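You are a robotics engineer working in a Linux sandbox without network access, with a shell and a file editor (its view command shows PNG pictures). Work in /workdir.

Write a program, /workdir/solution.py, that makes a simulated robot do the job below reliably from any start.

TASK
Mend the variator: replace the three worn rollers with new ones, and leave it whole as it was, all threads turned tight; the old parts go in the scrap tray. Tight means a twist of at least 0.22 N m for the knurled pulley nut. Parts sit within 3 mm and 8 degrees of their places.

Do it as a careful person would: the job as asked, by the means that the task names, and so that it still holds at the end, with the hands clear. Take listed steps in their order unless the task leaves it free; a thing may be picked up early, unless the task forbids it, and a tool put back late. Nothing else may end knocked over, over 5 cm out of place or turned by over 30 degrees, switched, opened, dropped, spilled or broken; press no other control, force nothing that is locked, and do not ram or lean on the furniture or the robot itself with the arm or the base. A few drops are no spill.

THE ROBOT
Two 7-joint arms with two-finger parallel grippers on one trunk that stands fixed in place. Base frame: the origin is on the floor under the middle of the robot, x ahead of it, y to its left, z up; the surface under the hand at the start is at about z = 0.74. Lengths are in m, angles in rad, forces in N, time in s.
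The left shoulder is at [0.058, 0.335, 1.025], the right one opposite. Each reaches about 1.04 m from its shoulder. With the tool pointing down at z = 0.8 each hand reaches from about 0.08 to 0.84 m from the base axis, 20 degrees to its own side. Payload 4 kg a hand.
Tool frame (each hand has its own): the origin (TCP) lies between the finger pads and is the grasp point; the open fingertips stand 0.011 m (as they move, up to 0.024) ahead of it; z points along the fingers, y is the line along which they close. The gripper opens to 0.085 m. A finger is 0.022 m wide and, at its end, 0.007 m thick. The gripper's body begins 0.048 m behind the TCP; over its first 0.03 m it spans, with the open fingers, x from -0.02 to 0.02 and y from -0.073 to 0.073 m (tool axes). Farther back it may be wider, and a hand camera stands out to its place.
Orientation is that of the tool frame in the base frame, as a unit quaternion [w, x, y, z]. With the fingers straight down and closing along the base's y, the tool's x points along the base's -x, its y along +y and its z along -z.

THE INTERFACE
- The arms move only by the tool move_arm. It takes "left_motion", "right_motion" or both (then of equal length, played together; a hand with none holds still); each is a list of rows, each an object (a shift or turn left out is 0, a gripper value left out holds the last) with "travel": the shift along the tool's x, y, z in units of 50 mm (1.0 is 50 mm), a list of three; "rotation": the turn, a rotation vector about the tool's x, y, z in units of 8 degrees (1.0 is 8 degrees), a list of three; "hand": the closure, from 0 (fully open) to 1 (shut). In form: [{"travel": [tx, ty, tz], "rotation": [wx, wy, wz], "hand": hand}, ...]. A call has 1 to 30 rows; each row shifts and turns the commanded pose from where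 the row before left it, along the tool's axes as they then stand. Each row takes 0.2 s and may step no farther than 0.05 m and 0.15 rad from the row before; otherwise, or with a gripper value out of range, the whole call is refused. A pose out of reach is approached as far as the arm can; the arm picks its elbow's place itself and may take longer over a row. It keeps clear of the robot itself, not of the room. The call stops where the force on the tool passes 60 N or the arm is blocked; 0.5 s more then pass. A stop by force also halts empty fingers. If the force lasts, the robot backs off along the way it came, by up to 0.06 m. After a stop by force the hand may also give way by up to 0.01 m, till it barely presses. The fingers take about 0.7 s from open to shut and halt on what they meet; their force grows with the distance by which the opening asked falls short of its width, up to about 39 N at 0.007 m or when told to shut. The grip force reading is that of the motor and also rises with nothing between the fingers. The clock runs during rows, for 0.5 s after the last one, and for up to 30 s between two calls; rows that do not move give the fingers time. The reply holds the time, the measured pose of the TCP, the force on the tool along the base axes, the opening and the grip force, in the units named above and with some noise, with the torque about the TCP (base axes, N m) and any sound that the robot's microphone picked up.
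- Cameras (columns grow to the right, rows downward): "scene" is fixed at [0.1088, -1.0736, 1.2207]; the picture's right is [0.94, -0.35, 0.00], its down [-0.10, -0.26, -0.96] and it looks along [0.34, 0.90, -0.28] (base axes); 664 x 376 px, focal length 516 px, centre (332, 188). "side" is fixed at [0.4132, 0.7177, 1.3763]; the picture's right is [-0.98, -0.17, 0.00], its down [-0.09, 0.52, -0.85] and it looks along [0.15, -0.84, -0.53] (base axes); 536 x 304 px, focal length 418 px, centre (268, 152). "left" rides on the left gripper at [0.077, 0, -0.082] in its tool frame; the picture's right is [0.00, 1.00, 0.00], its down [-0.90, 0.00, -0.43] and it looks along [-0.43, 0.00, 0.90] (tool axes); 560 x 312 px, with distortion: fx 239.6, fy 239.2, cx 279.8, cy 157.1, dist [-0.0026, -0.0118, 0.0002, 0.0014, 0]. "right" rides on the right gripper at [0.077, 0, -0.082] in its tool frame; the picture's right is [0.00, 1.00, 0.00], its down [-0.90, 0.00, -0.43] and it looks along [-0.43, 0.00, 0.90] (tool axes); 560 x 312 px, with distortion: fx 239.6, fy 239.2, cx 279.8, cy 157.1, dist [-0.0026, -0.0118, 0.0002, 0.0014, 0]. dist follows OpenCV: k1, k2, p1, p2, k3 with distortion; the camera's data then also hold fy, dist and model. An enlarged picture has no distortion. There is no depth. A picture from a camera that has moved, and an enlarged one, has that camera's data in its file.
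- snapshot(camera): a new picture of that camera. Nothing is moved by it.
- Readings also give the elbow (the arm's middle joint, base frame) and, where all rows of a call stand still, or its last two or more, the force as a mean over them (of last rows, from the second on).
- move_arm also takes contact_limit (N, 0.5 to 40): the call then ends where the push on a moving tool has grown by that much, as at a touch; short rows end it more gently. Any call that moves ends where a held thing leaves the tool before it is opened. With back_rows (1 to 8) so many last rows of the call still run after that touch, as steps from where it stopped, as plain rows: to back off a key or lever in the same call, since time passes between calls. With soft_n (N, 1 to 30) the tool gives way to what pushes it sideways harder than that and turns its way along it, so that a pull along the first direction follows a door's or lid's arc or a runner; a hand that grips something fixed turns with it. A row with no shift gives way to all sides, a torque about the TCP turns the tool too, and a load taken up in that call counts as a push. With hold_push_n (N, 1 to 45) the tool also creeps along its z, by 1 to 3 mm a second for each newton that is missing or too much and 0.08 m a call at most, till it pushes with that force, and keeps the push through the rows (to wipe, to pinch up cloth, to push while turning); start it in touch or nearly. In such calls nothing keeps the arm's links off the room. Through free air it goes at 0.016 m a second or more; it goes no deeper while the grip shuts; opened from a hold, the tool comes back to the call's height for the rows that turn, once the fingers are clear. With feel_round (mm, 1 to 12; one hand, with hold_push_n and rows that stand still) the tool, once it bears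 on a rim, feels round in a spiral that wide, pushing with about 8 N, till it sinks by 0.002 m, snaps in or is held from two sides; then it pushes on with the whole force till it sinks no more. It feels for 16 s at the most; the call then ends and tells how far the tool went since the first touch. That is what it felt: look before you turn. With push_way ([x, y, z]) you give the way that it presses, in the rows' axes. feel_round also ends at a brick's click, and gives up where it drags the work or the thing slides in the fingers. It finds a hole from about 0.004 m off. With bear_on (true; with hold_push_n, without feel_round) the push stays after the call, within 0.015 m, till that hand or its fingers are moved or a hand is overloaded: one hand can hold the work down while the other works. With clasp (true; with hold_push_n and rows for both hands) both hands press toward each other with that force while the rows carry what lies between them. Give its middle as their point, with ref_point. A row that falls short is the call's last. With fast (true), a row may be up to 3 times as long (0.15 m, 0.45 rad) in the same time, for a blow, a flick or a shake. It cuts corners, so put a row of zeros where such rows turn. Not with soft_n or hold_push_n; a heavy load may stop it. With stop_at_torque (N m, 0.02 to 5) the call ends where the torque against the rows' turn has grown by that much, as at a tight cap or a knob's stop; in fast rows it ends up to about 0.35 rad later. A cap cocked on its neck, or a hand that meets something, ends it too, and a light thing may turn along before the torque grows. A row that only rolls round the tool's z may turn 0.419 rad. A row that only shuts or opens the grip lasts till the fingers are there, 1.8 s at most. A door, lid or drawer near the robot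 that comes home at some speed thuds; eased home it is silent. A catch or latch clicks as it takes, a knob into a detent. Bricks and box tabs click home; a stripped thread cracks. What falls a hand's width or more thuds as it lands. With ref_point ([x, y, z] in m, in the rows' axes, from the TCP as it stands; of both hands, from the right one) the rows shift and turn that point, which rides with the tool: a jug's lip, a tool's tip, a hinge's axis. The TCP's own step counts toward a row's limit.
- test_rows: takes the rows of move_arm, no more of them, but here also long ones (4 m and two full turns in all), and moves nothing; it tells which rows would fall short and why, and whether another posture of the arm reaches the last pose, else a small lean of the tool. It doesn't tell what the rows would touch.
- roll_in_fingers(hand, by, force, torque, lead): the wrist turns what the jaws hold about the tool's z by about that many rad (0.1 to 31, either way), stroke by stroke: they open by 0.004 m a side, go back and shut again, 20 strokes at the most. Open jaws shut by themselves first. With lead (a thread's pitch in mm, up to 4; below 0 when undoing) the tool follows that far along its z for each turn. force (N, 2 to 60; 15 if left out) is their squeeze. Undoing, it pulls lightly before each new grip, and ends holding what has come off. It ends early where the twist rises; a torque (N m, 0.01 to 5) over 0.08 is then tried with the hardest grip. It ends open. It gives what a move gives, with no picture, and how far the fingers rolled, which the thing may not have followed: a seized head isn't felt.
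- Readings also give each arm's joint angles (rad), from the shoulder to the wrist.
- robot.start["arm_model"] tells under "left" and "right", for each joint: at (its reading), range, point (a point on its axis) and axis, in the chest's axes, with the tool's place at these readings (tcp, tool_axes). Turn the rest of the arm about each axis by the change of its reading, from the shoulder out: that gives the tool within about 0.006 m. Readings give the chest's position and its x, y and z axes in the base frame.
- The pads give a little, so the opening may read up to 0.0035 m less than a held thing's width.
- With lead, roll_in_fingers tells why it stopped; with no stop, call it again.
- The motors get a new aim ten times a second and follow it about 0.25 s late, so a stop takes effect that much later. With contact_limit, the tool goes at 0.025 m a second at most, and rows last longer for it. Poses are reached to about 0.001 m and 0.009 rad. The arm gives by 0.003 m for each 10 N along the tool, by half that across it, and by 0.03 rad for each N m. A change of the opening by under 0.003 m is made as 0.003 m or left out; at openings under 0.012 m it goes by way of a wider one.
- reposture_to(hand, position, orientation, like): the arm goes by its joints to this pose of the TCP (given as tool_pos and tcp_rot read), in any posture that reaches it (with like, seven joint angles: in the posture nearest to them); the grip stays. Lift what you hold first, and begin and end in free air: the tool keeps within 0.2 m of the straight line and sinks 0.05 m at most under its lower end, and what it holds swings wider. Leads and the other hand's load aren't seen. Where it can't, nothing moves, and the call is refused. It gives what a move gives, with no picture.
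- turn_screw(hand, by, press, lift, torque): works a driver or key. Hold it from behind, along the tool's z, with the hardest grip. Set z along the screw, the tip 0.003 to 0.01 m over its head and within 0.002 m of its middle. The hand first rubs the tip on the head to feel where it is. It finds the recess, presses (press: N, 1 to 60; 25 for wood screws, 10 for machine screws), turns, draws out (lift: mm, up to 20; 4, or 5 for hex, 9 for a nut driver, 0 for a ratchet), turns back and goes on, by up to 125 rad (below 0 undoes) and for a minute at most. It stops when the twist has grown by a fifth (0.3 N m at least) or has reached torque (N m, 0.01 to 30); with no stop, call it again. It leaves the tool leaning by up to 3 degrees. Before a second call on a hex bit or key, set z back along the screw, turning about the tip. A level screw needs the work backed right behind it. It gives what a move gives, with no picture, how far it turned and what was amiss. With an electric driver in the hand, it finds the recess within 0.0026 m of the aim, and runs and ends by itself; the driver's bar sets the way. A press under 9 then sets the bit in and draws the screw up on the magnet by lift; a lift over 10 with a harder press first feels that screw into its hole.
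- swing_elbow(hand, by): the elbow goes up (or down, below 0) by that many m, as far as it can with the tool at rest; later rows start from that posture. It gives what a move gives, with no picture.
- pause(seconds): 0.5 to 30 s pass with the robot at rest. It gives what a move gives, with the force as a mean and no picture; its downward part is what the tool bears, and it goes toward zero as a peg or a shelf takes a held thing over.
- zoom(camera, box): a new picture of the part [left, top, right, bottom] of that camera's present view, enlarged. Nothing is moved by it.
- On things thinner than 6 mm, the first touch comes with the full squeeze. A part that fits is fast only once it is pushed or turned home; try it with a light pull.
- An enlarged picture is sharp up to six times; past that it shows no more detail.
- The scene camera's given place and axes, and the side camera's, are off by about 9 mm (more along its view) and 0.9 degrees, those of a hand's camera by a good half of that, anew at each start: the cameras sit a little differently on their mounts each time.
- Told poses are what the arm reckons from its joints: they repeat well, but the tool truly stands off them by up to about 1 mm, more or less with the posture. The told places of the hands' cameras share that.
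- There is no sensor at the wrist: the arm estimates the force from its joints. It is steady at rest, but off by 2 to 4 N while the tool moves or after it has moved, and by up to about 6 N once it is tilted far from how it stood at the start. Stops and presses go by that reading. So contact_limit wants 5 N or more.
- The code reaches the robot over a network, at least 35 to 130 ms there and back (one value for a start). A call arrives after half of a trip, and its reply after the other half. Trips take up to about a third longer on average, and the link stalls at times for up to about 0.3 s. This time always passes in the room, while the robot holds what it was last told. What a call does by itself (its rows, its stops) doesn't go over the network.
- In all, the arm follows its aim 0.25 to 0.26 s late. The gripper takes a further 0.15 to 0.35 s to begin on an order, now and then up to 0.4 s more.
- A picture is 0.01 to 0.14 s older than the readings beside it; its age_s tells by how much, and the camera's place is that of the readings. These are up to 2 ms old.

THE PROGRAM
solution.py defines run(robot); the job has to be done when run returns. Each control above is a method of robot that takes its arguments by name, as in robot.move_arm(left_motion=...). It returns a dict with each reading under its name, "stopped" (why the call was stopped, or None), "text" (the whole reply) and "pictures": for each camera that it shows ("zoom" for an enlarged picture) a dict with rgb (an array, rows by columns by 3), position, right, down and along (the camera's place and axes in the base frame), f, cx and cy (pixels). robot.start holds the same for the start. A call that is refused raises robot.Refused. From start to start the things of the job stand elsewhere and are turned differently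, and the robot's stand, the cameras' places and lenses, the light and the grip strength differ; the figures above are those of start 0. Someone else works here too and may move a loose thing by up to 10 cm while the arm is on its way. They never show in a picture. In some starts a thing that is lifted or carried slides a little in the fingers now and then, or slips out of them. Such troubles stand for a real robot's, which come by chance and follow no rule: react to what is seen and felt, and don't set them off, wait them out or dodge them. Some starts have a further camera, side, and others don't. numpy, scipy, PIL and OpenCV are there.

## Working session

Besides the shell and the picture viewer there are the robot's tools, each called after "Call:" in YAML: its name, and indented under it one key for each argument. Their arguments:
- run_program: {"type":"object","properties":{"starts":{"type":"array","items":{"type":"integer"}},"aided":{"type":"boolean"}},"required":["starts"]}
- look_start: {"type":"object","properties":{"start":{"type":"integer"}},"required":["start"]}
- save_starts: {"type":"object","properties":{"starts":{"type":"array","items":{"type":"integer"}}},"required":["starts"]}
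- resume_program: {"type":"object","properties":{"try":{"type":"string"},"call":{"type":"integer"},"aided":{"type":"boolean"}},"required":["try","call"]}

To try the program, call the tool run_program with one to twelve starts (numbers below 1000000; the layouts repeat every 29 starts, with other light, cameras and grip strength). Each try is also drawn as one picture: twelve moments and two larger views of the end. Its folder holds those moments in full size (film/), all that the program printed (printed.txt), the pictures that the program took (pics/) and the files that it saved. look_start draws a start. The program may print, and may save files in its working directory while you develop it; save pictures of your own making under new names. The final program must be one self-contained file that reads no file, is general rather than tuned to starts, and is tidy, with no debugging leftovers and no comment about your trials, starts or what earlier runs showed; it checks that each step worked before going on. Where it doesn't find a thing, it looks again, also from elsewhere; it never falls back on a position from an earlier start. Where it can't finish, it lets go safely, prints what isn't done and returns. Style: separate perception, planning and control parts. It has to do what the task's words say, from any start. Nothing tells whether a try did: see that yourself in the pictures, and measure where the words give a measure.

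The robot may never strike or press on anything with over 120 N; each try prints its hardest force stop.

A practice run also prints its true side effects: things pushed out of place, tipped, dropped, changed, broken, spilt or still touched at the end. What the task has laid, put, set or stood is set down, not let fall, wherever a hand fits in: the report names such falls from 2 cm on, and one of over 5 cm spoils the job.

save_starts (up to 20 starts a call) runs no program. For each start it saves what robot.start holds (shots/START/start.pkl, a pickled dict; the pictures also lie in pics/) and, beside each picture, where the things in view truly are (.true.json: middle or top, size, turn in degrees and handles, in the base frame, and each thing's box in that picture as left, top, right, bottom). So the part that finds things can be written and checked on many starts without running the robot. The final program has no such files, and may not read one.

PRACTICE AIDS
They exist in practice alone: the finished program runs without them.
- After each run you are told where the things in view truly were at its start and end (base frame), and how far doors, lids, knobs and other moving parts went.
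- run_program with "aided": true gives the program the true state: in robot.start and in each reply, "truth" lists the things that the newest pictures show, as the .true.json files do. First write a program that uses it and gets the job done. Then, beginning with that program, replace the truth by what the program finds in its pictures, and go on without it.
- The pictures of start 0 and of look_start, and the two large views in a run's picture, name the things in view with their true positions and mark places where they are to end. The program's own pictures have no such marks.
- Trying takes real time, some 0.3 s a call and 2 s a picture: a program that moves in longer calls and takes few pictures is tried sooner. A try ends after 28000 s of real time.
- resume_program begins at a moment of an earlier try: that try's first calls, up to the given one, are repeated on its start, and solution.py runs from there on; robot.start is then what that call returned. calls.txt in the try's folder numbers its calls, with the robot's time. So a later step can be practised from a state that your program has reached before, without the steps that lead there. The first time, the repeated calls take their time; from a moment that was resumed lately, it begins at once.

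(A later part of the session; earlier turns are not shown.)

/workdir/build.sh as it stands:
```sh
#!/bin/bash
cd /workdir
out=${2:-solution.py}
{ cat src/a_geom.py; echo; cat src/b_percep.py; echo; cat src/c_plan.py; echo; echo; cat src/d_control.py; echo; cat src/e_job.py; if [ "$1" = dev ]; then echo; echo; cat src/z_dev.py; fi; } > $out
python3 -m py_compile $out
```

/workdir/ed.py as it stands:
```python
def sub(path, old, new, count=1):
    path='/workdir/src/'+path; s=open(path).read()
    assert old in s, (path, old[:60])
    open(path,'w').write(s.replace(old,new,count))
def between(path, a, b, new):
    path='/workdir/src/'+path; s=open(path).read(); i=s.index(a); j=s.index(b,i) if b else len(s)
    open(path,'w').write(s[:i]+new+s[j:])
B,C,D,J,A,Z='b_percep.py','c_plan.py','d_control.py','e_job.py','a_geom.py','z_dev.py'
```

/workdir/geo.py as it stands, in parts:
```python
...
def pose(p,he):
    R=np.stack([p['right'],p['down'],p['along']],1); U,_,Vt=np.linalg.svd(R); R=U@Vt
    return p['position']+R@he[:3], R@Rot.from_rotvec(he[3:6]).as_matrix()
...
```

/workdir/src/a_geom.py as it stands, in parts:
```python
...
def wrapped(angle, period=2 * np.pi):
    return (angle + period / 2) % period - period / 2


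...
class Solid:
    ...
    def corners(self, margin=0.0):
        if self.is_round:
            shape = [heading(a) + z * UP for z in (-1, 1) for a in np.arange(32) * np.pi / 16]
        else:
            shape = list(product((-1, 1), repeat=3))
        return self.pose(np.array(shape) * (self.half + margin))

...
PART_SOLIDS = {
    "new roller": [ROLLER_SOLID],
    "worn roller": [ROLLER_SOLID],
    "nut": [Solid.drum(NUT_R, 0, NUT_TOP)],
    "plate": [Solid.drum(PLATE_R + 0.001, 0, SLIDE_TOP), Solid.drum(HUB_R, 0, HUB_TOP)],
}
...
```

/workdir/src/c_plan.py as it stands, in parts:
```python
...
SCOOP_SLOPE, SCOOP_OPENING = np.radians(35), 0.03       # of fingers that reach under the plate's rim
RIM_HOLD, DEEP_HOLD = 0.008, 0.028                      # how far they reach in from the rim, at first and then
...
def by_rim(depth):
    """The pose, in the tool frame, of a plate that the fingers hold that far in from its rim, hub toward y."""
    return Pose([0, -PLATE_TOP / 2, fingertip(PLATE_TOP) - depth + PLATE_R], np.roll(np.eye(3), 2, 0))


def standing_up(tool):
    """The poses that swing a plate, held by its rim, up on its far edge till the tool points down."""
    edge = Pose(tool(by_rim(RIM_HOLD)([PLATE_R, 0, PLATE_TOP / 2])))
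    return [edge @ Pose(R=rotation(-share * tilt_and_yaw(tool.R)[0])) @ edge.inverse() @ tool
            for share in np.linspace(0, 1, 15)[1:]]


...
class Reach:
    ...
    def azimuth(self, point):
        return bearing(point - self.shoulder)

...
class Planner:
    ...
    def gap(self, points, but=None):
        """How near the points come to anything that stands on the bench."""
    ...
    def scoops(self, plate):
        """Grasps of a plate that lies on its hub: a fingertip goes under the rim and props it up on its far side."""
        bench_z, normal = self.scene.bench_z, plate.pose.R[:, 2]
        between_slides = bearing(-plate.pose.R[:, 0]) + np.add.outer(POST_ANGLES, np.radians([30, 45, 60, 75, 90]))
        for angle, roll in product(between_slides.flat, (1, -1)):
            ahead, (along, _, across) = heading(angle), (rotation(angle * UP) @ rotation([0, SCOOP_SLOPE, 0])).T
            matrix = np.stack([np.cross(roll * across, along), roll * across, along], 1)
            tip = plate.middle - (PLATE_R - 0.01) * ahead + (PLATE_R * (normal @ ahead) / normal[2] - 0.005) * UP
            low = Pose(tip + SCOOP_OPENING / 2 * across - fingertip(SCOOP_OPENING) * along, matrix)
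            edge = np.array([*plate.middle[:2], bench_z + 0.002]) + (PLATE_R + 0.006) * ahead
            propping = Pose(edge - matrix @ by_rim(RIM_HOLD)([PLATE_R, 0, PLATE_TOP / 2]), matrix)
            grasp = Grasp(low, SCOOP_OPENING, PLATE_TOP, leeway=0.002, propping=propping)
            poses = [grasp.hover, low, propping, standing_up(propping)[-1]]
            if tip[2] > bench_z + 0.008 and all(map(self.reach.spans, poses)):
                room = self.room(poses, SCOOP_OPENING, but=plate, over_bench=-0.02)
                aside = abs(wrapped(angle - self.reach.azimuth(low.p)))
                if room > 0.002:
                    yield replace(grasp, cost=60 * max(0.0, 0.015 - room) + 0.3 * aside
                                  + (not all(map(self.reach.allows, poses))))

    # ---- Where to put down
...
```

```bash
cd /workdir; cat > e_.py <<'EOF'
from ed import *
sub(C,'''            poses = [grasp.hover, low, propping, standing_up(propping)[-1]]
            if tip[2] > bench_z + 0.008 and all(map(self.reach.spans, poses)):
                room = self.room(poses, SCOOP_OPENING, but=plate, over_bench=-0.02)
                aside = abs(wrapped(angle - self.reach.azimuth(low.p)))
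                if room > 0.002:
                    yield replace(grasp, cost=60 * max(0.0, 0.015 - room) + 0.3 * aside
                                  + (not all(map(self.reach.allows, poses))))
''','''            swing = [propping, *standing_up(propping)[1::4]]
            poses = [grasp.hover, low, propping, swing[-1]]
            if tip[2] > bench_z + 0.008 and all(map(self.reach.spans, poses)):
                room = self.room(poses, SCOOP_OPENING, but=plate, over_bench=-0.02)
                if room > 0.002:
                    room = min(room, self.gap(np.vstack([pose(rim) for pose in swing]), plate))
                    aside = abs(wrapped(angle - self.reach.azimuth(low.p)))
                    yield replace(grasp, cost=60 * max(0.0, 0.015 - room) + 0.3 * aside
                                  + (not all(map(self.reach.allows, poses))))
''')
sub(C,'''        bench_z, normal = self.scene.bench_z, plate.pose.R[:, 2]
''','''        bench_z, normal = self.scene.bench_z, plate.pose.R[:, 2]
        rim = by_rim(RIM_HOLD)(PART_SOLIDS["plate"][0].corners())
''')
EOF
python3 e_.py && ./build.sh && awk 'length>120{print FILENAME": "FNR": "length}' src/[a-e]*.py; sed -n 1,430p src/b_percep.py
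```

```text
src/b_percep.py: 515: 121
src/c_plan.py: 175: 123
src/c_plan.py: 288: 123
src/e_job.py: 391: 122
# ======================================================================================
# Perception: pictures, colours, and fits of the known shapes to them
# ======================================================================================

class Eye:
    """A hand camera: its told mount, the error of that mount, and the bench's colour in it.

    fingers is where the camera shows the real tool, from the told one.
    """

    def __init__(self, picture, tool):
        self.told_mount = tool.inverse() @ camera_pose(picture)
        self.error, self.fingers = Pose(), Pose()
        self.calibrated = False
        self.size = np.array(picture["rgb"].shape[1::-1], float)
        self.f, self.centre = picture["f"], np.array([picture["cx"], picture["cy"]])
        self.bench_colour = commonest_colour(picture["rgb"])

    @property
    def mount(self):
        return self.fingers.inverse() @ self.told_mount

    def box_round(self, tool, point, radius):
        """The part of the present view that shows a ball round the point."""
        q = (tool @ self.mount @ self.error).local(point)
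        slant = np.linalg.norm(q) / q[2]
        half = self.size / 2 * np.clip(2 * self.f * radius * slant / q[2] / self.size[1], 0.2, 1)
        middle = np.clip(self.centre + self.f * q[:2] / q[2], half, self.size - half)
        return [float(v) for v in (*(middle - half), *(middle + half))]


def camera_pose(picture):
    u, _, vt = np.linalg.svd(np.stack([picture["right"], picture["down"], picture["along"]], 1))
    return Pose(picture["position"], u @ vt)


def commonest_colour(rgb):
    """The colour of the bench, which fills most of a hand camera's picture."""
    pixels = cv2.blur(rgb.astype(np.float32), (5, 5))[::4, ::4].reshape(-1, 3) + 4
    pixels = pixels[pixels[:, 1] > 45]
    hue = np.log(pixels[:, ::2] / pixels[:, 1:2])
    counts, u, v = np.histogram2d(*hue.T, bins=np.arange(-1, 1, 0.02))
    i, j = np.unravel_index(np.argmax(ndimage.gaussian_filter(counts, 1)), counts.shape)
    return np.median(pixels[np.linalg.norm(hue - [u[i] + 0.01, v[j] + 0.01], axis=1) < 0.05], 0)


class View:
    """One undistorted picture of a hand camera. Colours are taken relative to the bench's."""

    def __init__(self, picture, eye, tcp, opening):
        """The camera's place is reckoned from the told TCP, which is what the arm is steered by."""
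        told_tool = Pose(tcp, camera_pose(picture).R @ eye.told_mount.R.T)
        self.eye, self.opening = eye, opening
        self.told, self.tool = told_tool @ eye.told_mount, told_tool @ eye.fingers
        self.f, self.centre = picture["f"], np.array([picture["cx"], picture["cy"]]) - 0.5
        self.image = (cv2.GaussianBlur(picture["rgb"].astype(np.float32), (0, 0), 0.9) + 4) / eye.bench_colour
        self.shape, self.glare = self.image.shape[:2], picture["rgb"][..., 1] > 225
        log = np.log(self.image)
        self.red, self.blue, self.light = log[..., 0] - log[..., 1], log[..., 2] - log[..., 1], log[..., 1]
        self.hidden = self.cover(placed(finger_solids(opening), self.tool), 0.001 if eye.calibrated else 0.007)

    @property
    def camera(self):
        return self.told @ self.eye.error

    def project(self, points, camera=None):
        q = (camera or self.camera).local(points)
        return q[..., :2] / np.maximum(q[..., 2:], 0.005) * self.f + self.centre

    def on_level(self, pixel, z):
        """Where the ray through a pixel meets the level z, or None if it does not go down."""
        camera = self.camera
        ray = camera.R @ [*((pixel - self.centre) / self.f), 1]
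        return camera.p + ray * (z - camera.p[2]) / ray[2] if ray[2] < -0.1 else None

    def pixel_size(self, point):
        return self.camera.local(point)[2] / self.f

    def steep(self, points):
        """Whether the camera looks down on the points steeply enough to place them."""
        sight = points - self.camera.p
        return apart(sight, [0, 0]) < -1.3 * sight[..., 2]

    def cover(self, solids, margin=0.0):
        """The pixels that the solids take up."""
        mask = np.zeros(self.shape, np.uint8)
        for solid in solids:
            pixels = np.clip(self.project(solid.corners(margin)), -9999, 9999)
            cv2.fillConvexPoly(mask, cv2.convexHull(pixels.round().astype(np.int32)), 1)
        return mask > 0

    def hide(self, solids, margin=0.001):
        self.hidden |= self.cover(solids, margin)

    def read(self, image, points):
        """The image's values at the points; zero outside the picture."""
        x, y = np.moveaxis(self.project(points).round().astype(int), -1, 0)
        inside = (x >= 0) & (x < self.shape[1]) & (y >= 0) & (y < self.shape[0])
        return image[y * inside, x * inside] * inside

    def with_glare(self, mask):
        """The mask together with the glare that borders on it or cuts through it."""
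        mask = ndimage.binary_closing(ndimage.binary_opening(mask), iterations=round(self.f / 120))
        return ndimage.binary_propagation(mask, mask=ndimage.binary_dilation(self.glare, iterations=2) | mask)

    def colour(self, name):
        """The pixels that have the colour of the named stuff."""
        red, blue, light = self.red, self.blue, self.light
        grey = (abs(red + 0.12) < 0.13) & (abs(blue - 0.14) < 0.16) & (blue - red > 0.11)
        brassy = blue + 1.5 * red < -0.17
        return ~self.hidden & {
            "bench": lambda: (np.hypot(red, blue) < 0.075) & (light > -0.9),
            "foot": lambda: (abs(red + 0.45) < 0.17) & (abs(blue - 0.35) < 0.15),
            "tray": lambda: (red > 0.45) & (blue < 0.3),
            "cradle": lambda: (abs(red - 0.1) < 0.1) & (abs(blue + 0.24) < 0.13) & ~brassy,
            "paper": lambda: grey & (light > 0.1),
            "plate": lambda: grey,
            "core": lambda: (blue + 1.5 * red < -0.1) & (blue < 0.05) | self.glare,
            "nut": lambda: self.with_glare(brassy & (abs(red) < 0.25) & (abs(blue + 0.5) < 0.4)),
            "sound roller": lambda: blue < -0.65,
            "new roller": lambda: (blue > 0.5) & (red < -0.25),
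            "worn roller": lambda: grey & (light < -0.2),
            "dark": lambda: (np.hypot(red, blue) < 0.25) & (light < -0.65),
            "scrap": lambda: (abs(red) < 0.3) & (abs(blue - 0.13) < 0.25),
        }[name]()

    def stuff(self, kind):
        """The pixels that may show a roller of the kind or the nut, with its core."""
        mask = self.colour(kind) | self.colour("dark") & (kind == "worn roller")
        return ndimage.binary_fill_holes(ndimage.binary_closing(ndimage.binary_opening(mask)))


def blobs(mask, least=6):
    """The connected pieces of a mask, each as an array of pixels (x, y)."""
    labels, _ = ndimage.label(mask, np.ones((3, 3)))
    pieces = []
    for number, (rows, columns) in enumerate(ndimage.find_objects(labels), 1):
        y, x = np.nonzero(labels[rows, columns] == number)
        if len(x) >= least:
            pieces.append(np.stack([x + columns.start, y + rows.start], 1))
    return pieces


def solve(misfit, spread, softness, rounds=6, start=None):
    """Robust least squares for a small step; spread is each unknown's prior range (0 fixes it)."""
    spread = np.array(spread, float)
    step, free = np.zeros(len(spread)) if start is None else start * (spread > 0), np.flatnonzero(spread)
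    for _ in range(rounds):
        errors = misfit(step)
        slopes = np.stack([(misfit(step + 1e-5 * np.eye(len(step))[i]) - errors) / 1e-5 for i in free], 1)
        weighted = slopes.T / (softness ** 2 + errors ** 2)
        prior = spread[free] ** -2.0
        step[free] -= np.linalg.solve(weighted @ slopes + np.diag(prior), weighted @ errors + prior * step[free])
    return step


# ---- Outlines: parts known by their edges ---------------------------------------------

class Outline:
    """Sample points on a part's level edges, and the discs on its axis that can hide them.

    A row of edges holds a point, its outward direction and its side: 1 if it shows only on the side
    away from the camera, -1 only on the near side, 0 on both.
    """

    def __init__(self, edges, discs):
        self.edges, self.discs = np.vstack(edges), np.array(discs, float).reshape(-1, 2)

    def on(self, other, height):
        """This outline standing on another one at the given height."""
        return Outline([other.edges, self.edges + np.eye(7)[2] * height],
                       np.vstack([other.discs, self.discs + [0, height]]))

    def facing(self, camera):
        """The points that the part itself does not hide from the camera, and the edges' directions there."""
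        points, outward, side = self.edges[:, :3], self.edges[:, 3:6], self.edges[:, 6]
        rays = camera - points
        keep = side * (unit(rays) * outward).sum(1) < 0.03
        for radius, z in self.discs:
            crossing = points + rays * ((z - points[:, 2]) / rays[:, 2])[:, None]
            keep &= (points[:, 2] > z - 1e-4) | (np.hypot(crossing[:, 0], crossing[:, 1]) > radius + 0.0008)
        return points[keep], np.cross(UP, outward[keep])

    def seen(self, view, pose):
        """The points in sight, in the part's frame, with their pixels and the edges' normals there."""
        points, along = self.facing(pose.local(view.camera.p))
        keep = view.read(~view.hidden, pose(points))
        points, along = points[keep], along[keep]
        pixels = view.project(pose(points))
        tangents = unit(view.project(pose(points + 1e-4 * along)) - pixels)
        return points, pixels, tangents[:, ::-1] * [1, -1]


class TwoSided(Outline):
    """An outline that is another one from below."""

    def __init__(self, top, underside):
        super().__init__([top.edges], top.discs)
        self.underside = underside

    def facing(self, camera):
        return super().facing(camera) if camera[2] > 0 else self.underside.facing(camera)


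class DrumOutline(Outline):
    """The edges of a roller or the nut, any way up: its silhouette, and the core in the end that shows."""

    def __init__(self, kind, core):
        self.solid, self.core = PART_SOLIDS[kind][0], core

    def facing(self, camera):
        (radius, _, half), camera = self.solid.half, camera - self.solid.pose.p
        end, graze = np.copysign(half, camera[2]), np.arccos(radius / max(radius, np.hypot(*camera[:2])))
        near_rim, far_rim = circle(radius, end, 40), circle(radius, -end, 40)
        flank = near_rim[:, 3:6] @ heading(bearing(camera)) > np.cos(graze)
        rims = np.vstack([near_rim[flank != (abs(camera[2]) > half)], far_rim[flank],
                          circle(self.core, end, 16)[:16 * (abs(unit(camera)[2]) > 0.35)]])
        count = round(9 * np.hypot(*unit(camera)[:2]))
        sides = [radius * heading(bearing(camera) + s * graze) + half * ((2 * i + 1) / count - 1) * UP
                 for s in (-1, 1) for i in range(count)]
        return (np.vstack([rims[:, :3], *sides]) + self.solid.pose.p,
                np.vstack([np.cross(UP, rims[:, 3:6]), *[UP] * len(sides)]))


def circle(radius, z, count, side=0, centre=(0, 0), start=0.0):
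    angles = start + np.arange(count) * 2 * np.pi / count
    return np.array([[*(radius * heading(a) + [*centre, z]), *heading(a), side] for a in angles])


def straight(start, end, z, count, yaw, side=0):
    """An edge from start to end, with the outside on its right, turned by yaw about the axis."""
    frame, start, end = Pose.upright(z * UP, yaw), np.array([*start, 0]), np.array([*end, 0])
    outward = frame.R @ np.cross(unit(end - start), UP)
    return np.array([[*frame(start + (end - start) * (i + 0.5) / count), *outward, side] for i in range(count)])


def plate_outline():
    def rim(far_z, near_z):
        edges = np.vstack([circle(PLATE_R, far_z, 72, 1), circle(PLATE_R, near_z, 72, -1)])
        return edges[abs(wrapped(np.arctan2(edges[:, 1], edges[:, 0]), 2 * np.pi / 3)) > 0.17]

    def slides(inner, half, z, side):
        corners = [(SLIDE_TO, half), (inner, half), (inner, -half), (SLIDE_TO, -half)]
        return np.vstack([straight(a, b, z, 5, yaw, side) for yaw in POST_ANGLES for a, b in zip(corners, corners[1:])])

    top = Outline([rim(PLATE_TOP, 0), circle(HUB_R, HUB_TOP, 24), circle(BORE_R, HUB_TOP, 24),
                   slides(SLIDE_FROM, SLIDE_HALF, SLIDE_TOP, 1), slides(SLIDE_FROM, SLIDE_HALF, PLATE_TOP, -1)],
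                  [(PLATE_R, 0), (PLATE_R, PLATE_TOP), (HUB_R, HUB_TOP)])
    return TwoSided(top, Outline([rim(0, PLATE_TOP), circle(BORE_R, 0, 36), slides(NOTCH_FROM, NOTCH_HALF, 0, 0)], []))


def dish_outline():
    foot = [straight((FOOT_HALF, -0.065), (FOOT_HALF, 0.065), z, 16, k * np.pi / 2, side)
            for k in range(4) for z, side in ((FOOT_TOP, 1), (0, -1))]
    bolts = [circle(BOLT_R, BOLT_TOP, 6, 0, (x * BOLT_AT, y * BOLT_AT), np.pi / 6)
             for x, y in product((-1, 1), repeat=2)]
    return Outline([*foot, *bolts, circle(RIM_R, RIM_TOP, 60)], [(RIM_R, RIM_TOP - 0.002), (RIM_R, RIM_BOTTOM)])


def inside_outline():
    walls = [straight((start, s * y), (0.055, s * y), WALL_TOP, 5, yaw)
             for yaw in SLOT_ANGLES for s in (-1, 1) for start, y in ((0.026, WALL_OUTER), (0.04, WALL_INNER))]
    return Outline([circle(RIM_INNER_R, RIM_TOP, 60), circle(BOSS_R, BOSS_TOP, 20), circle(STUD_R, STUD_TOP, 20),
                    *walls], [(SHAFT_R, NUT_SEAT), (STUD_R, STUD_TOP)])


PLATE_OUTLINE = plate_outline()
PLATE_RINGS = Outline([circle(PLATE_R, PLATE_TOP, 48), circle(HUB_R, HUB_TOP, 16), circle(BORE_R, HUB_TOP, 16)], [])
NUT_OUTLINE = Outline([circle(NUT_R, NUT_TOP, 48), circle(NUT_HOLE_R, NUT_TOP, 32)],
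                      [(NUT_R, 0.0005), (NUT_R, NUT_TOP)])
FLAT_OUTLINES = {"nut": NUT_OUTLINE, "plate": PLATE_OUTLINE}
DRUM_OUTLINES = {kind: DrumOutline(kind, core)
                 for kind, core in (("nut", NUT_HOLE_R), ("new roller", CORE_R), ("worn roller", CORE_R))}
OPEN_OUTLINE = inside_outline().on(dish_outline(), 0)
COVERED_OUTLINE = PLATE_OUTLINE.on(dish_outline(), BOSS_TOP)
WHOLE_OUTLINE = NUT_OUTLINE.on(COVERED_OUTLINE, NUT_SEAT)


@lru_cache(maxsize=4)
def edge_windows(view, coarse, span):
    """For each direction of an edge and each pixel of the coarsened picture: the edges' strength round that pixel."""
    image = cv2.resize(np.sqrt(view.image), None, fx=1 / coarse, fy=1 / coarse, interpolation=cv2.INTER_AREA)
    dx, dy = cv2.Sobel(image, -1, 1, 0) / 8, cv2.Sobel(image, -1, 0, 1) / 8
    across = np.array([np.linalg.norm(dx * np.cos(a) + dy * np.sin(a), axis=2) for a in np.arange(12) * np.pi / 12])
    strength = np.maximum(across - 1.5 * np.roll(across, 6, 0), 0)
    strength = ndimage.gaussian_filter(strength / (strength + 0.03), (0, 0.7, 0.7))
    return np.lib.stride_tricks.sliding_window_view(
        np.pad(strength, ((0, 0), (span, span + 1), (span, span + 1))), (2 * span + 1,) * 2, (1, 2))


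def match_outline(view, outline, guess, reach, yaws=(0.0,), depths=(0.0,)):
    """Slides the outline over the picture; gives the pose that lies best on its edges, and a score."""
    coarse = round(max(1.0, reach / view.pixel_size(guess.p) / 24), 1)
    span = int(np.ceil(reach / view.pixel_size(guess.p) / coarse))
    windows = edge_windows(view, coarse, span)
    camera, best = view.camera, (0.0, guess)
    for yaw, depth in product(yaws, depths):
        pose = Pose(guess.p + depth * unit(guess.p - camera.p), guess.R @ rotation(yaw * UP))
        _, pixels, normals = outline.seen(view, pose)
        if len(pixels) < 20:
            continue
        x, y = ((pixels + 0.5) / coarse).astype(int).T
        kind = np.round(np.arctan2(normals[:, 1], normals[:, 0]) / np.pi * len(windows)).astype(int) % len(windows)
        scores = windows[kind, y, x].mean(0)
        row, column = np.unravel_index(np.argmax(scores), scores.shape)
        if scores[row, column] > best[0]:
            shift = camera.R @ [column - span, row - span, 0] * coarse * view.pixel_size(pose.p)
            best = scores[row, column], pose.shifted(shift)
    return best[1], best[0]


def find_edges(view, outline, pose, span):
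    """For the outline's points in sight: the points, the nearest strong edge, its normal, and if there is one."""
    points, pixels, normals = outline.seen(view, pose)
    steps = np.arange(-span - 0.5, span + 0.6, 0.5)
    lines = pixels[:, None] + normals[:, None] * steps[:, None]
    lines = np.stack([lines + k * normals[:, None, ::-1] * [1, -1] for k in (-1.2, 0, 1.2)])
    profiles = np.stack([ndimage.map_coordinates(view.image[..., c], [lines[..., 1], lines[..., 0]], order=1,
                                                 mode="nearest").mean(0) for c in range(3)], -1)
    slope = np.linalg.norm(profiles[:, 2:] - profiles[:, :-2], axis=-1)
    peaks = (slope[:, 1:-1] >= slope[:, :-2]) & (slope[:, 1:-1] > slope[:, 2:])
    merit = peaks * np.sqrt(slope[:, 1:-1]) * np.exp(-(steps[2:-2] / span) ** 2)
    rows, i = np.arange(len(points)), np.argmax(merit, 1)
    before, top, after = slope[rows, i], slope[rows, i + 1], slope[rows, i + 2]
    offset = steps[i + 2] + 0.25 * np.clip((after - before) / np.maximum(2 * top - before - after, 1e-6), -2, 2)
    return points, pixels + normals * offset[:, None], normals, peaks[rows, i] & (top > 0.025)


def edge_misfit(view, edges, pose, camera=None):
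    points, found, normals, good = edges
    return ((view.project(pose(points), camera) - found) * normals).sum(1)[good]


def agreement(views, outline, pose):
    """The share of the outline's points in sight that lie on an edge."""
    hits = total = 0
    for view in views:
        edges = find_edges(view, outline, pose, 3)
        hits += (abs(edge_misfit(view, edges, pose)) < max(1.0, 0.0004 / view.pixel_size(pose.p))).sum()
        total += len(edges[0])
    return hits / max(total, 30)


def fit_outline(views, outline, guess, spread, start=None, axes=np.eye(3)):
    """Refines a pose on the pictures' edges. spread says how far it may be from the guess."""
    pose = start or guess
    for span in (6, 4, 3, 2.5):
        edges = [find_edges(view, outline, pose, span) for view in views]
        base = np.r_[(pose.p - guess.p) @ axes, rotation_vector(pose.R @ guess.R.T) @ axes]
        step = solve(lambda s: np.concatenate([edge_misfit(v, e, guess.nudged(s, axes)) for v, e in zip(views, edges)]),
                     spread, span / 3, start=base)
        pose = guess.nudged(step, axes)
    return pose


def calibrate(views, outline, sightings):
    """Finds the camera's true mount and the variator's pose from pictures of it from several sides.

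    sightings are the variator's poses as each picture alone shows it. Gives the pose and its agreement.
    """
    eye = views[0].eye
    yaw = max(sightings, key=lambda pose: sum(np.cos(pose.yaw - other.yaw) for other in sightings)).yaw
    sightings = [pose @ Pose(R=rotation(round((yaw - pose.yaw) / np.pi * 2) * np.pi / 2 * UP)) for pose in sightings]
    edges = [find_edges(view, outline, pose, 3) for view, pose in zip(views, sightings)]
    guess = Pose.upright([*np.mean([pose.p[:2] for pose in sightings], 0), BENCH_Z], yaw)
    spread = [0.05, 0.05, 0.0006, 0, 0, 0.1] + [0.008] * 3 + [0.012] * 3

    def misfit(step):
        pose, error = guess.nudged(step[:6]), Pose().nudged(step[6:])
        return np.concatenate([edge_misfit(v, e, pose, v.told @ error) for v, e in zip(views, edges)])

    step = None
    for softness in (20, 4, 2, 1.5, 1.5):
        step = solve(misfit, spread, softness, start=step)
        pose, eye.error = guess.nudged(step[:6]), Pose().nudged(step[6:])
        if softness < 4:
            edges = [find_edges(view, outline, pose, 3) for view in views]
    return pose, min(agreement([view], outline, pose) for view in views)


def spot_variator(view):
    """The likeliest place of the variator in a wide view, and its score. Its foot borders on bench, not on paper."""
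    best, bench, paper = (None, 0.0), view.colour("bench"), view.colour("paper")
    for blob in blobs(ndimage.binary_dilation(view.colour("foot"), iterations=6), 400):
        middle, (x, y) = view.on_level(blob.mean(0), BENCH_Z + FOOT_TOP), blob.T
        if middle is None or not 0.2 < np.hypot(*middle[:2]) < 1.0 or bench[y, x].sum() < 2 * paper[y, x].sum() + 30:
            continue
        guess = Pose([*middle[:2], BENCH_Z])
        pose, score = match_outline(view, WHOLE_OUTLINE, guess, 0.07, np.radians(np.arange(0, 90, 6)), (-0.01, 0.01))
        if score > best[1]:
            best = Pose.upright(view.on_level(view.project(pose.p), BENCH_Z), pose.yaw), score
    return best


def sight_variator(view, outline, guess):
    """The variator's pose as one near picture shows it, even if the camera's mount is off."""
    quarters = np.arange(4) * np.pi / 2
    rough, _ = match_outline(view, outline, guess, 0.045, np.add.outer(quarters, np.linspace(-0.08, 0.08, 5)).flat,
                             np.linspace(-0.024, 0.024, 5))
    poses = []
    for depth in np.linspace(-0.024, 0.024, 7):
        pose, _ = match_outline(view, outline, rough, 0.012, np.add.outer(quarters, (-0.03, 0, 0.03)).flat, [depth])
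        poses.append(fit_outline([view], outline, pose, [0.01, 0.01, 0.01, 0.015, 0.015, 0.03]))
    return max(poses, key=lambda pose: agreement([view], outline, pose))


def sight_fingers(view):
    """Where the real tool stands from the one that the view was taken for; None if its fingertips do not show."""
    inner, tip = view.opening / 2 + 0.0002, Pose((fingertip(view.opening) - 0.0012) * UP)
    outline = Outline([edge for s in (-1, 1) for edge in (
        straight((0.0087, s * (inner + 0.0015)), (0.0087, s * (inner + 0.006)), 0, 6, 0),
        straight((0.0067, s * inner), (-0.009, s * inner), 0, 12, 0))], [])
    view.hidden[:] = False
    guess = view.tool @ tip
    pose, _ = match_outline(view, outline, guess, 0.004, depths=np.linspace(-0.005, 0.005, 11))
    pose = fit_outline([view], outline, guess, [0.002, 0.002, 0.002, 0, 0, 0], pose, view.tool.R)
    return Pose(guess.local(pose.p)) if agreement([view], outline, pose) > 0.75 else None


def on_axis(view, kind, seat):
    """The pose of the nut or the plate on the shaft, where it can only rise and turn; None if it is not there."""
    outline, turn = FLAT_OUTLINES[kind], 0.02 * (kind == "plate")
    poses = [fit_outline([view], outline, seat.shifted(rise * UP), [0.0002, 0.0002, 0.003, 0, 0, turn])
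             for rise in np.arange(0, 0.018, 0.002)]
    pose = max(poses, key=lambda p: agreement([view], outline, p))
    return Pose([*seat.p[:2], pose.p[2]], pose.R) if agreement([view], outline, pose) > 0.45 else None


# ---- Silhouettes: rollers and the tray, known by their colour --------------------------
```

```bash
cd /workdir; sed -n 430,861p src/b_percep.py
```

```text
DIRECTIONS = np.array([heading(a)[:2] for a in np.arange(32) * np.pi / 16])


def silhouette(view, part):
    """The pixels of the part's colour round its place, or None."""
    radius = SIZE[part.kind] / view.pixel_size(part.middle)
    near = [blob for blob in blobs(ndimage.binary_opening(view.colour(part.kind)), 0.07 * radius ** 2)
            if np.linalg.norm(blob - view.project(part.middle), axis=1).min() < 0.8 * radius]
    return max(near, key=len) if near else None


def fit_silhouette(sightings, corners, guess, spread, axes=np.eye(3), directions=DIRECTIONS):
    """Fits a convex shape to its silhouettes, given as (view, pixels). Gives the pose and the misfit in metres."""
    extents = [(pixels @ directions.T).max(0) + 0.5 for _, pixels in sightings]

    def misfit(step):
        pose = guess.nudged(step[:6], axes)
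        return np.concatenate([((view.project(pose(corners)) @ directions.T).max(0) - extent) * view.pixel_size(guess.p)
                               + step[6] for (view, _), extent in zip(sightings, extents)])

    step = solve(misfit, [*spread, 0.0004], 0.003, 4)
    step = solve(misfit, [*spread, 0.0004], 0.0006, 4, start=step)
    return guess.nudged(step[:6], axes), np.sqrt(np.mean(misfit(step) ** 2))


def lying(point, yaw):
    """The pose of a roller whose axis lies level, along yaw."""
    return Pose(point, rotation(yaw * UP) @ rotation([0, np.pi / 2, 0]))


def fit_tray(view, bench_z):
    """The tray's pose if the picture shows all of it, else None."""
    for blob in blobs(ndimage.binary_closing(view.colour("tray"), iterations=2), 300):
        middle = view.on_level(blob.mean(0), bench_z + TRAY_TOP / 2)
        if middle is None or not 0.004 < len(blob) * view.pixel_size(middle) ** 2 < 0.02:
            continue
        pose, misfit = min((fit_silhouette([(view, blob)], TRAY_SOLID.corners(-0.001),
                                           Pose.upright([*middle[:2], bench_z], yaw), [0.05, 0.05, 0, 0, 0, 1])
                            for yaw in np.arange(4) * np.pi / 4), key=lambda fit: fit[1])
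        if misfit < 0.003:
            return pose
    return None


def slot_contents(views, variator):
    """What each channel of the open variator holds: a kind of roller, or None."""
    contents = []
    for angle in SLOT_ANGLES:
        back = [[SLOT_AT + ROLLER_R * np.sin(a), y, SLOT_Z + ROLLER_R * np.cos(a)]
                for a in np.linspace(-0.7, 0.7, 7) for y in np.linspace(-0.005, 0.005, 5)]
        points = (variator @ Pose.upright([0, 0, 0], angle))(back)
        seen = sum(view.read(~view.hidden, points).sum() for view in views)
        share = {kind: sum(view.read(view.colour(kind), points).sum() for view in views) / max(seen, 1)
                 for kind in ("sound roller", "new roller", "worn roller")}
        kind = max(share, key=share.get)
        contents.append(kind if share[kind] > 0.5 else None)
    return contents


# ---- Any part: on the bench and in the fingers -----------------------------------------


def disc(radius):
    """Points spread over a level disc."""
    return np.array([share * radius * heading(a) for share in (0.3, 0.65, 1) for a in np.arange(24) * np.pi / 12])


def flat_yaws(kind):
    return np.radians(np.arange(-60, 60, 3)) if kind == "plate" else [0.0]


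def leans(most, step, spacing):
    """Turns that lean z to all sides, in rings that far apart and with that spacing round each ring."""
    return [rotation(lean * heading(angle)) for lean in np.arange(0, most + 0.01, step)
            for angle in np.linspace(0, 2 * np.pi, 1 + round(2 * np.pi * np.sin(lean) / spacing), endpoint=False)]


def match_plate(views, point, reach, heights):
    """The pose of the plate, however it lies, within reach of the point and at about these heights; or None."""
    view, poses = views[0], []
    rough = [match_outline(view, PLATE_RINGS, Pose(point, lean), reach, depths=-heights)
             for lean in leans(0.95, 0.19, 0.37) if lean[:, 2] @ unit(view.camera.p - point) > 0.5]
    for pose, _ in sorted(rough, key=lambda match: -match[1])[:10]:
        pose = fit_outline([view], PLATE_RINGS, pose, [0.01, 0.01, 0.01, 0.15, 0.15, 0])
        flipped = fit_outline([view], PLATE_OUTLINE, pose @ Pose(PLATE_TOP * UP, FINGERS_DOWN), [0.005] * 3 + [0.15] * 3)
        for start in (pose, flipped):
            start, _ = match_outline(view, PLATE_OUTLINE, start, 0.003, flat_yaws("plate"))
            for seen_in in ([view], views):
                start = fit_outline(seen_in, PLATE_OUTLINE, start, [0.005] * 3 + [0.05] * 3)
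            poses.append(start)
    grey, yellow = view.colour("plate"), view.colour("sound roller")

    def merit(pose):
        """The plain underside is easier to match than the top, so it has to match better."""
        face, facing = pose(disc(0.8 * PLATE_R)), pose.R[:, 2] @ unit(view.camera.p - pose.p)
        if abs(facing) < 0.4 or view.read(yellow, face).mean() > 0.03 \
                or view.read(grey, face).mean() < max(0.5, 0.8 * view.read(~view.hidden, face).mean()):
            return 0.0
        return agreement(views, PLATE_OUTLINE, pose) - 0.17 * (facing < 0)

    pose = max(poses, key=merit, default=None)
    return pose if pose and merit(pose) > 0.55 else None


def spot_plate(view, mask, level):
    """The pose of the plate if it shows within the mask, lying at that level or leaning on something; else None."""
    for blob in blobs(ndimage.binary_opening(view.colour("plate") & mask, iterations=3), 40):
        point = view.on_level(blob.mean(0), level)
        if point is not None and view.steep(point) and 0.002 < len(blob) * view.pixel_size(point) ** 2 < 0.025:
            pose = match_plate([view], point, 0.05, np.arange(0, 0.08, 0.025))
            if pose is not None:
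                return pose
    return None


def crossing(views, points):
    """Where the cameras' sight lines through their points come nearest together, and by how much they miss."""
    across = [np.eye(3) - np.outer(*[unit(point - view.camera.p)] * 2) for view, point in zip(views, points)]
    middle = np.linalg.solve(sum(across) + 1e-3 * np.eye(3),
                             sum(a @ point for a, point in zip(across, points)) + 1e-3 * np.mean(points, 0))
    return middle, max(np.linalg.norm(a @ (point - middle)) for a, point in zip(across, points))


def match_drum(views, kind, point, reach, bench_z):
    """The pose of a roller or the nut, any way up, with its middle within reach of the point; or None."""
    outline, poses = DRUM_OUTLINES[kind], []
    (radius, _, half), centre = outline.solid.half, outline.solid.pose
    for span in (reach, 0.005):
        rough = []
        for lean in leans(np.pi / 2, 0.39, 0.39):
            matches = [match_outline(view, outline, Pose(point, lean) @ centre.inverse(), span) for view in views]
            middle, miss = crossing(views, [pose(centre.p) for pose, _ in matches])
            rough.append((sum(score for _, score in matches) - 100 * miss, Pose(middle, lean) @ centre.inverse()))
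        poses += [fit_outline(views, outline, pose, [0.004, 0.004, 0.004, 0.2, 0.2, 0.2])
                  for _, pose in sorted(rough, key=lambda match: -match[0])[:6]]
        pose = max(poses, key=lambda pose: agreement(views, outline, pose))
        point = pose(centre.p)
    standing = pose.tilt < 0.8
    if agreement(views, outline, pose) < 0.6 or drum_colour(views, Part(kind, pose)) < 0.45:
        return None
    level = (Pose([*point[:2], bench_z + half]) if standing
             else lying([*point[:2], bench_z + radius], bearing(pose.R[:, 2])))
    if abs(level.p[2] - point[2]) < 0.0035 and abs(level.tilt - pose.tilt) < 0.15:
        return fit_outline(views, outline, level @ centre.inverse(), [0.003, 0.003, 0, 0, 0, 0.1 * (not standing)])
    return pose @ centre @ Pose(R=FINGERS_DOWN if pose.R[2, 2] < 0 else None) @ centre.inverse()


def drum_colour(views, part):
    """The share of a roller's or the nut's place that has its colour."""
    places = [view.cover(part.solids, -0.001) & ~view.hidden for view in views]
    return sum(view.stuff(part.kind)[place].sum() for view, place in zip(views, places)) / (1 + np.sum(places))


def spot_drum(views, kind, points, bench_z):
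    """The pose of a roller or the nut whose middle is near one of the points, or None."""
    shares = []
    for view in views:
        blur = 0.45 * SIZE[kind] / view.pixel_size(points.mean(0))
        shares.append(view.read(cv2.GaussianBlur(view.stuff(kind).astype(np.float32), (0, 0), blur), points))
    share = np.prod(shares, axis=0) ** (1 / len(views))
    for _ in range(4):
        point = points[np.argmax(share)]
        pose = match_drum(views, kind, point, 0.011, bench_z) if share.max() > 0.25 else None
        if pose is not None:
            return pose
        share[apart(points, point) < 0.012] = 0
    return None


def locate_flat(part, views):
    """The pose of the nut or the plate if it lies level near its last place, else None."""
    outline, poses = FLAT_OUTLINES[part.kind], []
    for view in views:
        pose, _ = match_outline(view, outline, Pose.upright(part.pose.p, part.pose.yaw), 0.02, flat_yaws(part.kind))
        pose = Pose.upright(view.on_level(view.project(pose.p), part.pose.p[2]), pose.yaw)
        poses.append(fit_outline(views, outline, pose, [0.003, 0.003, 0.002, 0, 0, 0.05 * (part.kind == "plate")]))
    pose = max(poses, key=lambda p: agreement(views, outline, p))
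    return pose if agreement(views, outline, pose) > (0.8 if part.kind == "plate" else 0.7) else None


def locate(part, views, bench_z):
    """The pose of a loose part near its last place, or None."""
    pose = locate_flat(part, views) if part.kind in FLAT_KINDS else None
    if part.kind == "plate":
        views = sorted(views, key=lambda view: -abs(unit(part.pose.local(view.camera.p))[2]))
        return pose or match_plate(views, part.pose.p, 0.025, np.linspace(-0.024, 0.024, 5))
    return pose or match_drum(views, part.kind, part.middle, 0.018, bench_z)


def locate_again(part, view):
    """The pose of a part that should not have moved, or None if it has."""
    flat = part.kind == "plate" or part.kind == "nut" and part.pose.tilt < 0.01
    outline = (FLAT_OUTLINES if flat else DRUM_OUTLINES)[part.kind]
    start, _ = match_outline(view, outline, part.pose, 0.0025)
    turn = 0.03 * (part.kind == "plate" or part.pose.tilt > 0.5)
    pose = fit_outline([view], outline, part.pose, [0.002, 0.002, 0, 0, 0, turn], start, view.tool.R)
    return pose if agreement([view], outline, pose) > 0.5 else None


def looks_free(view, ground, point, radius):
    """Whether the disc round the point is bench, or tray, as far as it is in sight. Deep shadow tells nothing."""
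    other = ~view.hidden & ~view.colour(ground) & (np.hypot(view.red, view.blue) > 0.075 + 0.1 * (view.light < -0.5))
    return view.read(other, point + disc(radius)).sum() < 10


def turn_between(part, pose):
    return rotation_vector(pose.R @ part.pose.R.T)[2]


def locate_held(held, view):
    """The pose of a held part in the tool frame, or None. It can slide and swing only between the pads."""
    guess = view.tool @ held.pose
    if held.kind in FLAT_KINDS:
        outline, axes, poses = FLAT_OUTLINES[held.kind], view.tool.R, []
        yaws = np.linspace(-0.33, 0.33, 31) if held.kind == "plate" else [0.0]
        for swing in (0, -0.12, 0.12):
            start, _ = match_outline(view, outline, guess.nudged(np.array([0, 0, 0, 0, swing, 0]), axes), 0.008, yaws,
                                     np.linspace(-0.006, 0.006, 5))
            start = start.shifted(-axes[:, 1] * view.tool.local(start.p)[1])
            spread = [0.004, 0.0005, 0.004, 0.003, 0.03, 0.02 * (held.kind == "plate")]
            poses.append(fit_outline([view], outline, start, spread, axes=axes))
        pose = max(poses, key=lambda p: agreement([view], outline, p) - 0.3 * p.tilt)
        return view.tool.inverse() @ pose if agreement([view], outline, pose) > 0.5 else None
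    pixels = silhouette(view, Part(held.kind, guess))
    if pixels is None:
        return None
    pose, _ = fit_silhouette([(view, pixels)], ROLLER_SOLID.corners(), guess, [0.002, 0, 0.002, 0, 0, 0], view.tool.R,
                             np.array([[0.0, 1.0], [0.0, -1.0]]))
    return view.tool.inverse() @ pose


# ---- The scene: what the pictures so far have shown ------------------------------------

class Scene:
    """Where things are on the bench. Every wide view brings it up to date."""

    CELL = 0.004

    def __init__(self):
        self.bench_z = BENCH_Z
        self.variator = None
        self.fitted = list(FLAT_KINDS)
        self.channels = None
        self.tray = None
        self.leaflet = None
        self.parts = []
        self.shunned = []               # places where setting something down went wrong
        self.refuted = []               # places where a near look did not find what a wide one had
        x, y = np.meshgrid(np.arange(-0.06, 1.1, self.CELL), np.arange(-0.76, 0.76, self.CELL), indexing="ij")
        self.cells = np.stack([x, y, np.full_like(x, BENCH_Z)], -1)
        self.bare = np.zeros(x.shape, bool)
        self.seen = np.zeros(x.shape, bool)
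        self.cradles = np.zeros(x.shape, bool)
        self.to_cradles = self.distance_map(self.cradles)

    def seat(self, kind):
        """Where the plate or the nut belongs."""
        return self.variator.shifted((BOSS_TOP if kind == "plate" else NUT_SEAT) * UP)

    def slot(self, index):
        """Where a roller belongs."""
        angle = self.variator.yaw + SLOT_ANGLES[index]
        return lying(self.variator.p + SLOT_AT * heading(angle) + SLOT_Z * UP, angle + np.pi / 2)

    def outline(self):
        return [OPEN_OUTLINE, COVERED_OUTLINE, WHOLE_OUTLINE][len(self.fitted)]

    def loose(self, kind):
        return [part for part in self.parts if part.kind == kind]

    def in_tray(self, point):
        return self.tray is not None and bool((abs(self.tray.local(point)[:2]) < TRAY_HALF).all())

    def perched(self, part):
        """Whether the part lies on the variator or leans on it."""
        return part.middle[2] > self.bench_z + 0.026 and apart(part.middle, self.variator.p) < RIM_R + SIZE[part.kind]

    def astray(self, part):
        """Whether a part must not stay as it lies. A plate that is not flat on the bench may cover something."""
        return (self.perched(part) or part.kind == "worn roller" and not self.in_tray(part.pose.p)
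                or part.kind == "plate" and part.pose.R[2, 2] < np.cos(0.07))

    def variator_solids(self):
        if self.variator is None:
            return []
        rollers = [ROLLER_SOLID.at(self.slot(i)) for i in range(6)
                   if not self.fitted and (self.channels is None or self.channels[i])]
        return placed(VARIATOR_SOLIDS, self.variator) + rollers + [
            solid for kind in self.fitted for solid in Part(kind, self.seat(kind)).solids]

    def solids(self, but=None):
        return (self.variator_solids() + (placed(TRAY_WALLS, self.tray) if self.tray else [])
                + ([self.leaflet] if self.leaflet else [])
                + [solid for part in self.parts if part is not but for solid in part.solids])

    def screens(self, part):
        """The solids that rise over a part and so can hide it."""
        return [solid for solid in self.solids(part)
                if solid is not self.leaflet and solid.corners()[:, 2].max() > part.middle[2] + 0.006]

    def distance_map(self, mask):
        """A function that gives the horizontal distance of points from the cells of the mask."""
        distance = ndimage.distance_transform_edt(~mask) * self.CELL if mask.any() else np.ones(mask.shape)

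        def at(points):
            index = (np.atleast_2d(points)[:, :2] - self.cells[0, 0, :2]) / self.CELL
            return ndimage.map_coordinates(distance, index.T, order=1, mode="nearest")
        return at

    def unseen(self, point):
        """Whether some of the open bench round the point has not been in view."""
        cells = self.cells[~self.seen & (apart(self.cells, point) < 0.055)]
        for solid in self.variator_solids()[:1] + ([self.leaflet] if self.leaflet else []):
            cells = cells[solid.gap(cells) > 0.012]
        return len(cells) * self.CELL ** 2 > 0.0006

    def note(self, view, missing):
        """Takes in a wide view. Parts that it does not know yet are looked for only if their kind is missing."""
        self.note_leaflet(view)
        self.tray = fit_tray(view, self.bench_z) or self.tray
        tall = self.variator_solids() + ([self.leaflet] if self.leaflet else [])
        open_view = ~view.hidden & ~view.cover(tall, 0.002)
        self.note_bench(view, open_view)
        pose = spot_plate(view, open_view, self.bench_z) if "plate" in missing else None
        self.add("plate", [pose] if pose else [])
        for kind in ("new roller", "worn roller", "nut"):
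            self.note_drums(view, open_view, kind, kind in missing)

    def add(self, kind, poses):
        """Takes in new parts on the bench. Those that are not grey also show on the robot's grey base beside it."""
        nearest = 0.2 if kind in ("plate", "worn roller") else -0.1
        self.parts += [Part(kind, pose) for pose in poses if pose.p[0] > nearest and abs(pose.p[1]) < 0.76
                       and not any(apart(pose.p, point) < 0.012 for point in self.refuted)]

    def note_fallen(self, views, kind):
        """Looks for a lost part on top of the variator, where it may even have fallen into its place."""
        if kind == "plate":
            pose = match_plate(views, self.variator(BOSS_TOP * UP), 0.085, np.linspace(-0.045, 0.03, 6))
        else:
            side = np.arange(-RIM_R, RIM_R, 0.0015)
            points = np.array(list(product(side, side, np.arange(0.06, 0.115 if kind == "nut" else 0.088, 0.002))))
            for view in views:
                view.hide([ROLLER_SOLID.at(self.slot(i)) for i, held in enumerate(self.channels or []) if held == kind])
            pose = spot_drum(views, kind, self.variator(points[apart(points, [0, 0]) < RIM_R]), self.bench_z)
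        if pose is not None and not self.note_in_place(Part(kind, pose)):
            self.parts.append(Part(kind, pose))

    def note_in_place(self, part):
        """Notes it, and says so, if the part sits where it belongs."""
        if part.kind in FLAT_KINDS:
            offset = self.seat(part.kind).local(part.pose.p)
            there = apart(offset, [0, 0]) < 0.003 and offset[2] < 0.002 + THREAD_LENGTH * (part.kind == "nut")
            self.fitted += [part.kind] * bool(there)
            return there
        index = min(range(6), key=lambda i: apart(part.middle, self.slot(i).p))
        offset = self.slot(index).inverse() @ part.pose
        there = np.linalg.norm(offset.p) < 0.004 and offset.tilt < 0.2
        self.channels[index] = part.kind if there else self.channels[index]
        return there

    def note_bench(self, view, open_view):
        seen = view.read(open_view, self.cells) & view.steep(self.cells)
        self.bare[seen] = view.read(ndimage.binary_closing(view.colour("bench"), border_value=1), self.cells[seen])
        self.cradles[seen] = view.read(view.colour("cradle"), self.cells[seen] + 0.005 * UP)
        self.cradles = ndimage.binary_opening(self.cradles, np.ones((3, 3)))
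        self.to_cradles = self.distance_map(self.cradles)
        self.seen |= seen

    def note_leaflet(self, view):
        """Finds the lower edge of the leaflet beyond the variator and takes it for a slanting wall."""
        if self.leaflet is not None:
            return
        paper, bench = view.colour("paper"), view.colour("bench")
        ahead, along = np.meshgrid(np.arange(0.09, 0.4, 0.002), np.arange(-0.35, 0.35, 0.005), indexing="ij")
        strips, best = np.stack([ahead, along, 0 * ahead], -1), 0.15
        for yaw in np.radians(np.arange(-30, 30.1, 1.5)):
            frame = Pose.upright(self.variator.p, yaw)
            length = (view.read(bench, frame(strips))[:-4] & view.read(paper, frame(strips))[4:]).sum(1) * 0.005
            length = ndimage.uniform_filter1d(length, 3)
            if length.max() > best:
                best = length.max()
                edge = Pose(frame([ahead[np.argmax(length) + 2, 0], 0, 0]),
                            frame.R @ rotation([0, np.pi / 2 - LEAFLET_SLOPE, 0]))
                self.leaflet = Solid.box([0, -0.5, 0], [0.3, 0.5, 0.33]).at(edge)

    def note_drums(self, view, open_view, kind, missing):
        """Moves, adds and drops rollers of a kind, or the nut, as far as the view shows their places."""
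        mask = view.colour(kind)
        if kind == "worn roller":
            tray = [TRAY_SOLID.at(self.tray)] if self.tray else []
            others = self.variator_solids()[1:] + [s for part in self.parts if part.kind != kind for s in part.solids]
            mask = mask | view.colour("core") & ~view.cover(tray) | view.colour("scrap") & view.cover(tray, -0.006)
            free = ~view.cover(others, 0.003) & ~ndimage.binary_dilation(view.colour("foot"), iterations=2)
            mask = ndimage.binary_fill_holes(mask & free) & free
        found = [point for blob in blobs(ndimage.binary_fill_holes(ndimage.binary_opening(mask)), 12)
                 for point in self.drums_in(view, blob, kind)]
        for part in self.loose(kind):
            distances = [apart(point, part.middle) for point in found]
            in_view = view.read(open_view, part.points).all() and view.steep(part.middle)
            if distances and min(distances) < 0.016:
                point = found.pop(int(np.argmin(distances)))
                if min(distances) > 0.006 and in_view:
                    part.pose = part.pose.shifted(point - part.middle)
            elif in_view and view.read(mask, part.middle + disc(0.006)).mean() < 0.5:
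                self.parts.remove(part)
                missing = True
        if missing:
            self.add(kind, [Pose(point - PART_SOLIDS[kind][0].pose.p) for point in found if view.steep(point)])

    def drums_in(self, view, blob, kind):
        """The middles of the rollers, or of the nut, that a patch of their colour can be."""
        level = self.bench_z + (NUT_TOP / 2 if kind == "nut" else ROLLER_R)
        point = view.on_level(blob.mean(0), level)
        if point is None or apart(view.on_level(blob.mean(0), self.bench_z + SLOT_Z), self.variator.p) < RIM_R:
            return []
        scale = view.pixel_size(point)
        area = len(blob) * scale ** 3 / np.linalg.norm(point - view.camera.p) * view.f
        printed = self.leaflet is not None and self.leaflet.gap([point])[0] < 0
        along, across = np.linalg.svd(blob - blob.mean(0), full_matrices=False)[2]
        if printed or not 1.2e-4 < area < 1.8e-3 or np.ptp(blob @ along) * scale > 0.08 \
                or np.std(blob @ across) * scale < 0.0026:
            return []
        if kind == "nut":
            return [point] * int(area > 2.5e-4)
        if kind == "worn roller" and not self.in_tray(point):
            ring = point + 0.026 * np.array([heading(a) for a in np.arange(24) * np.pi / 12])
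            if sum(view.read(view.colour(name), ring).mean() for name in ("bench", "tray", "cradle", "foot")) < 0.5:
                return []
        count = round(area / (3.7e-4 if kind == "worn roller" and self.in_tray(point) else 4.9e-4))
        pieces = np.array_split(blob[np.argsort(blob @ along)], max(1, count))
        return [view.on_level(piece.mean(0), level) for piece in pieces]
```

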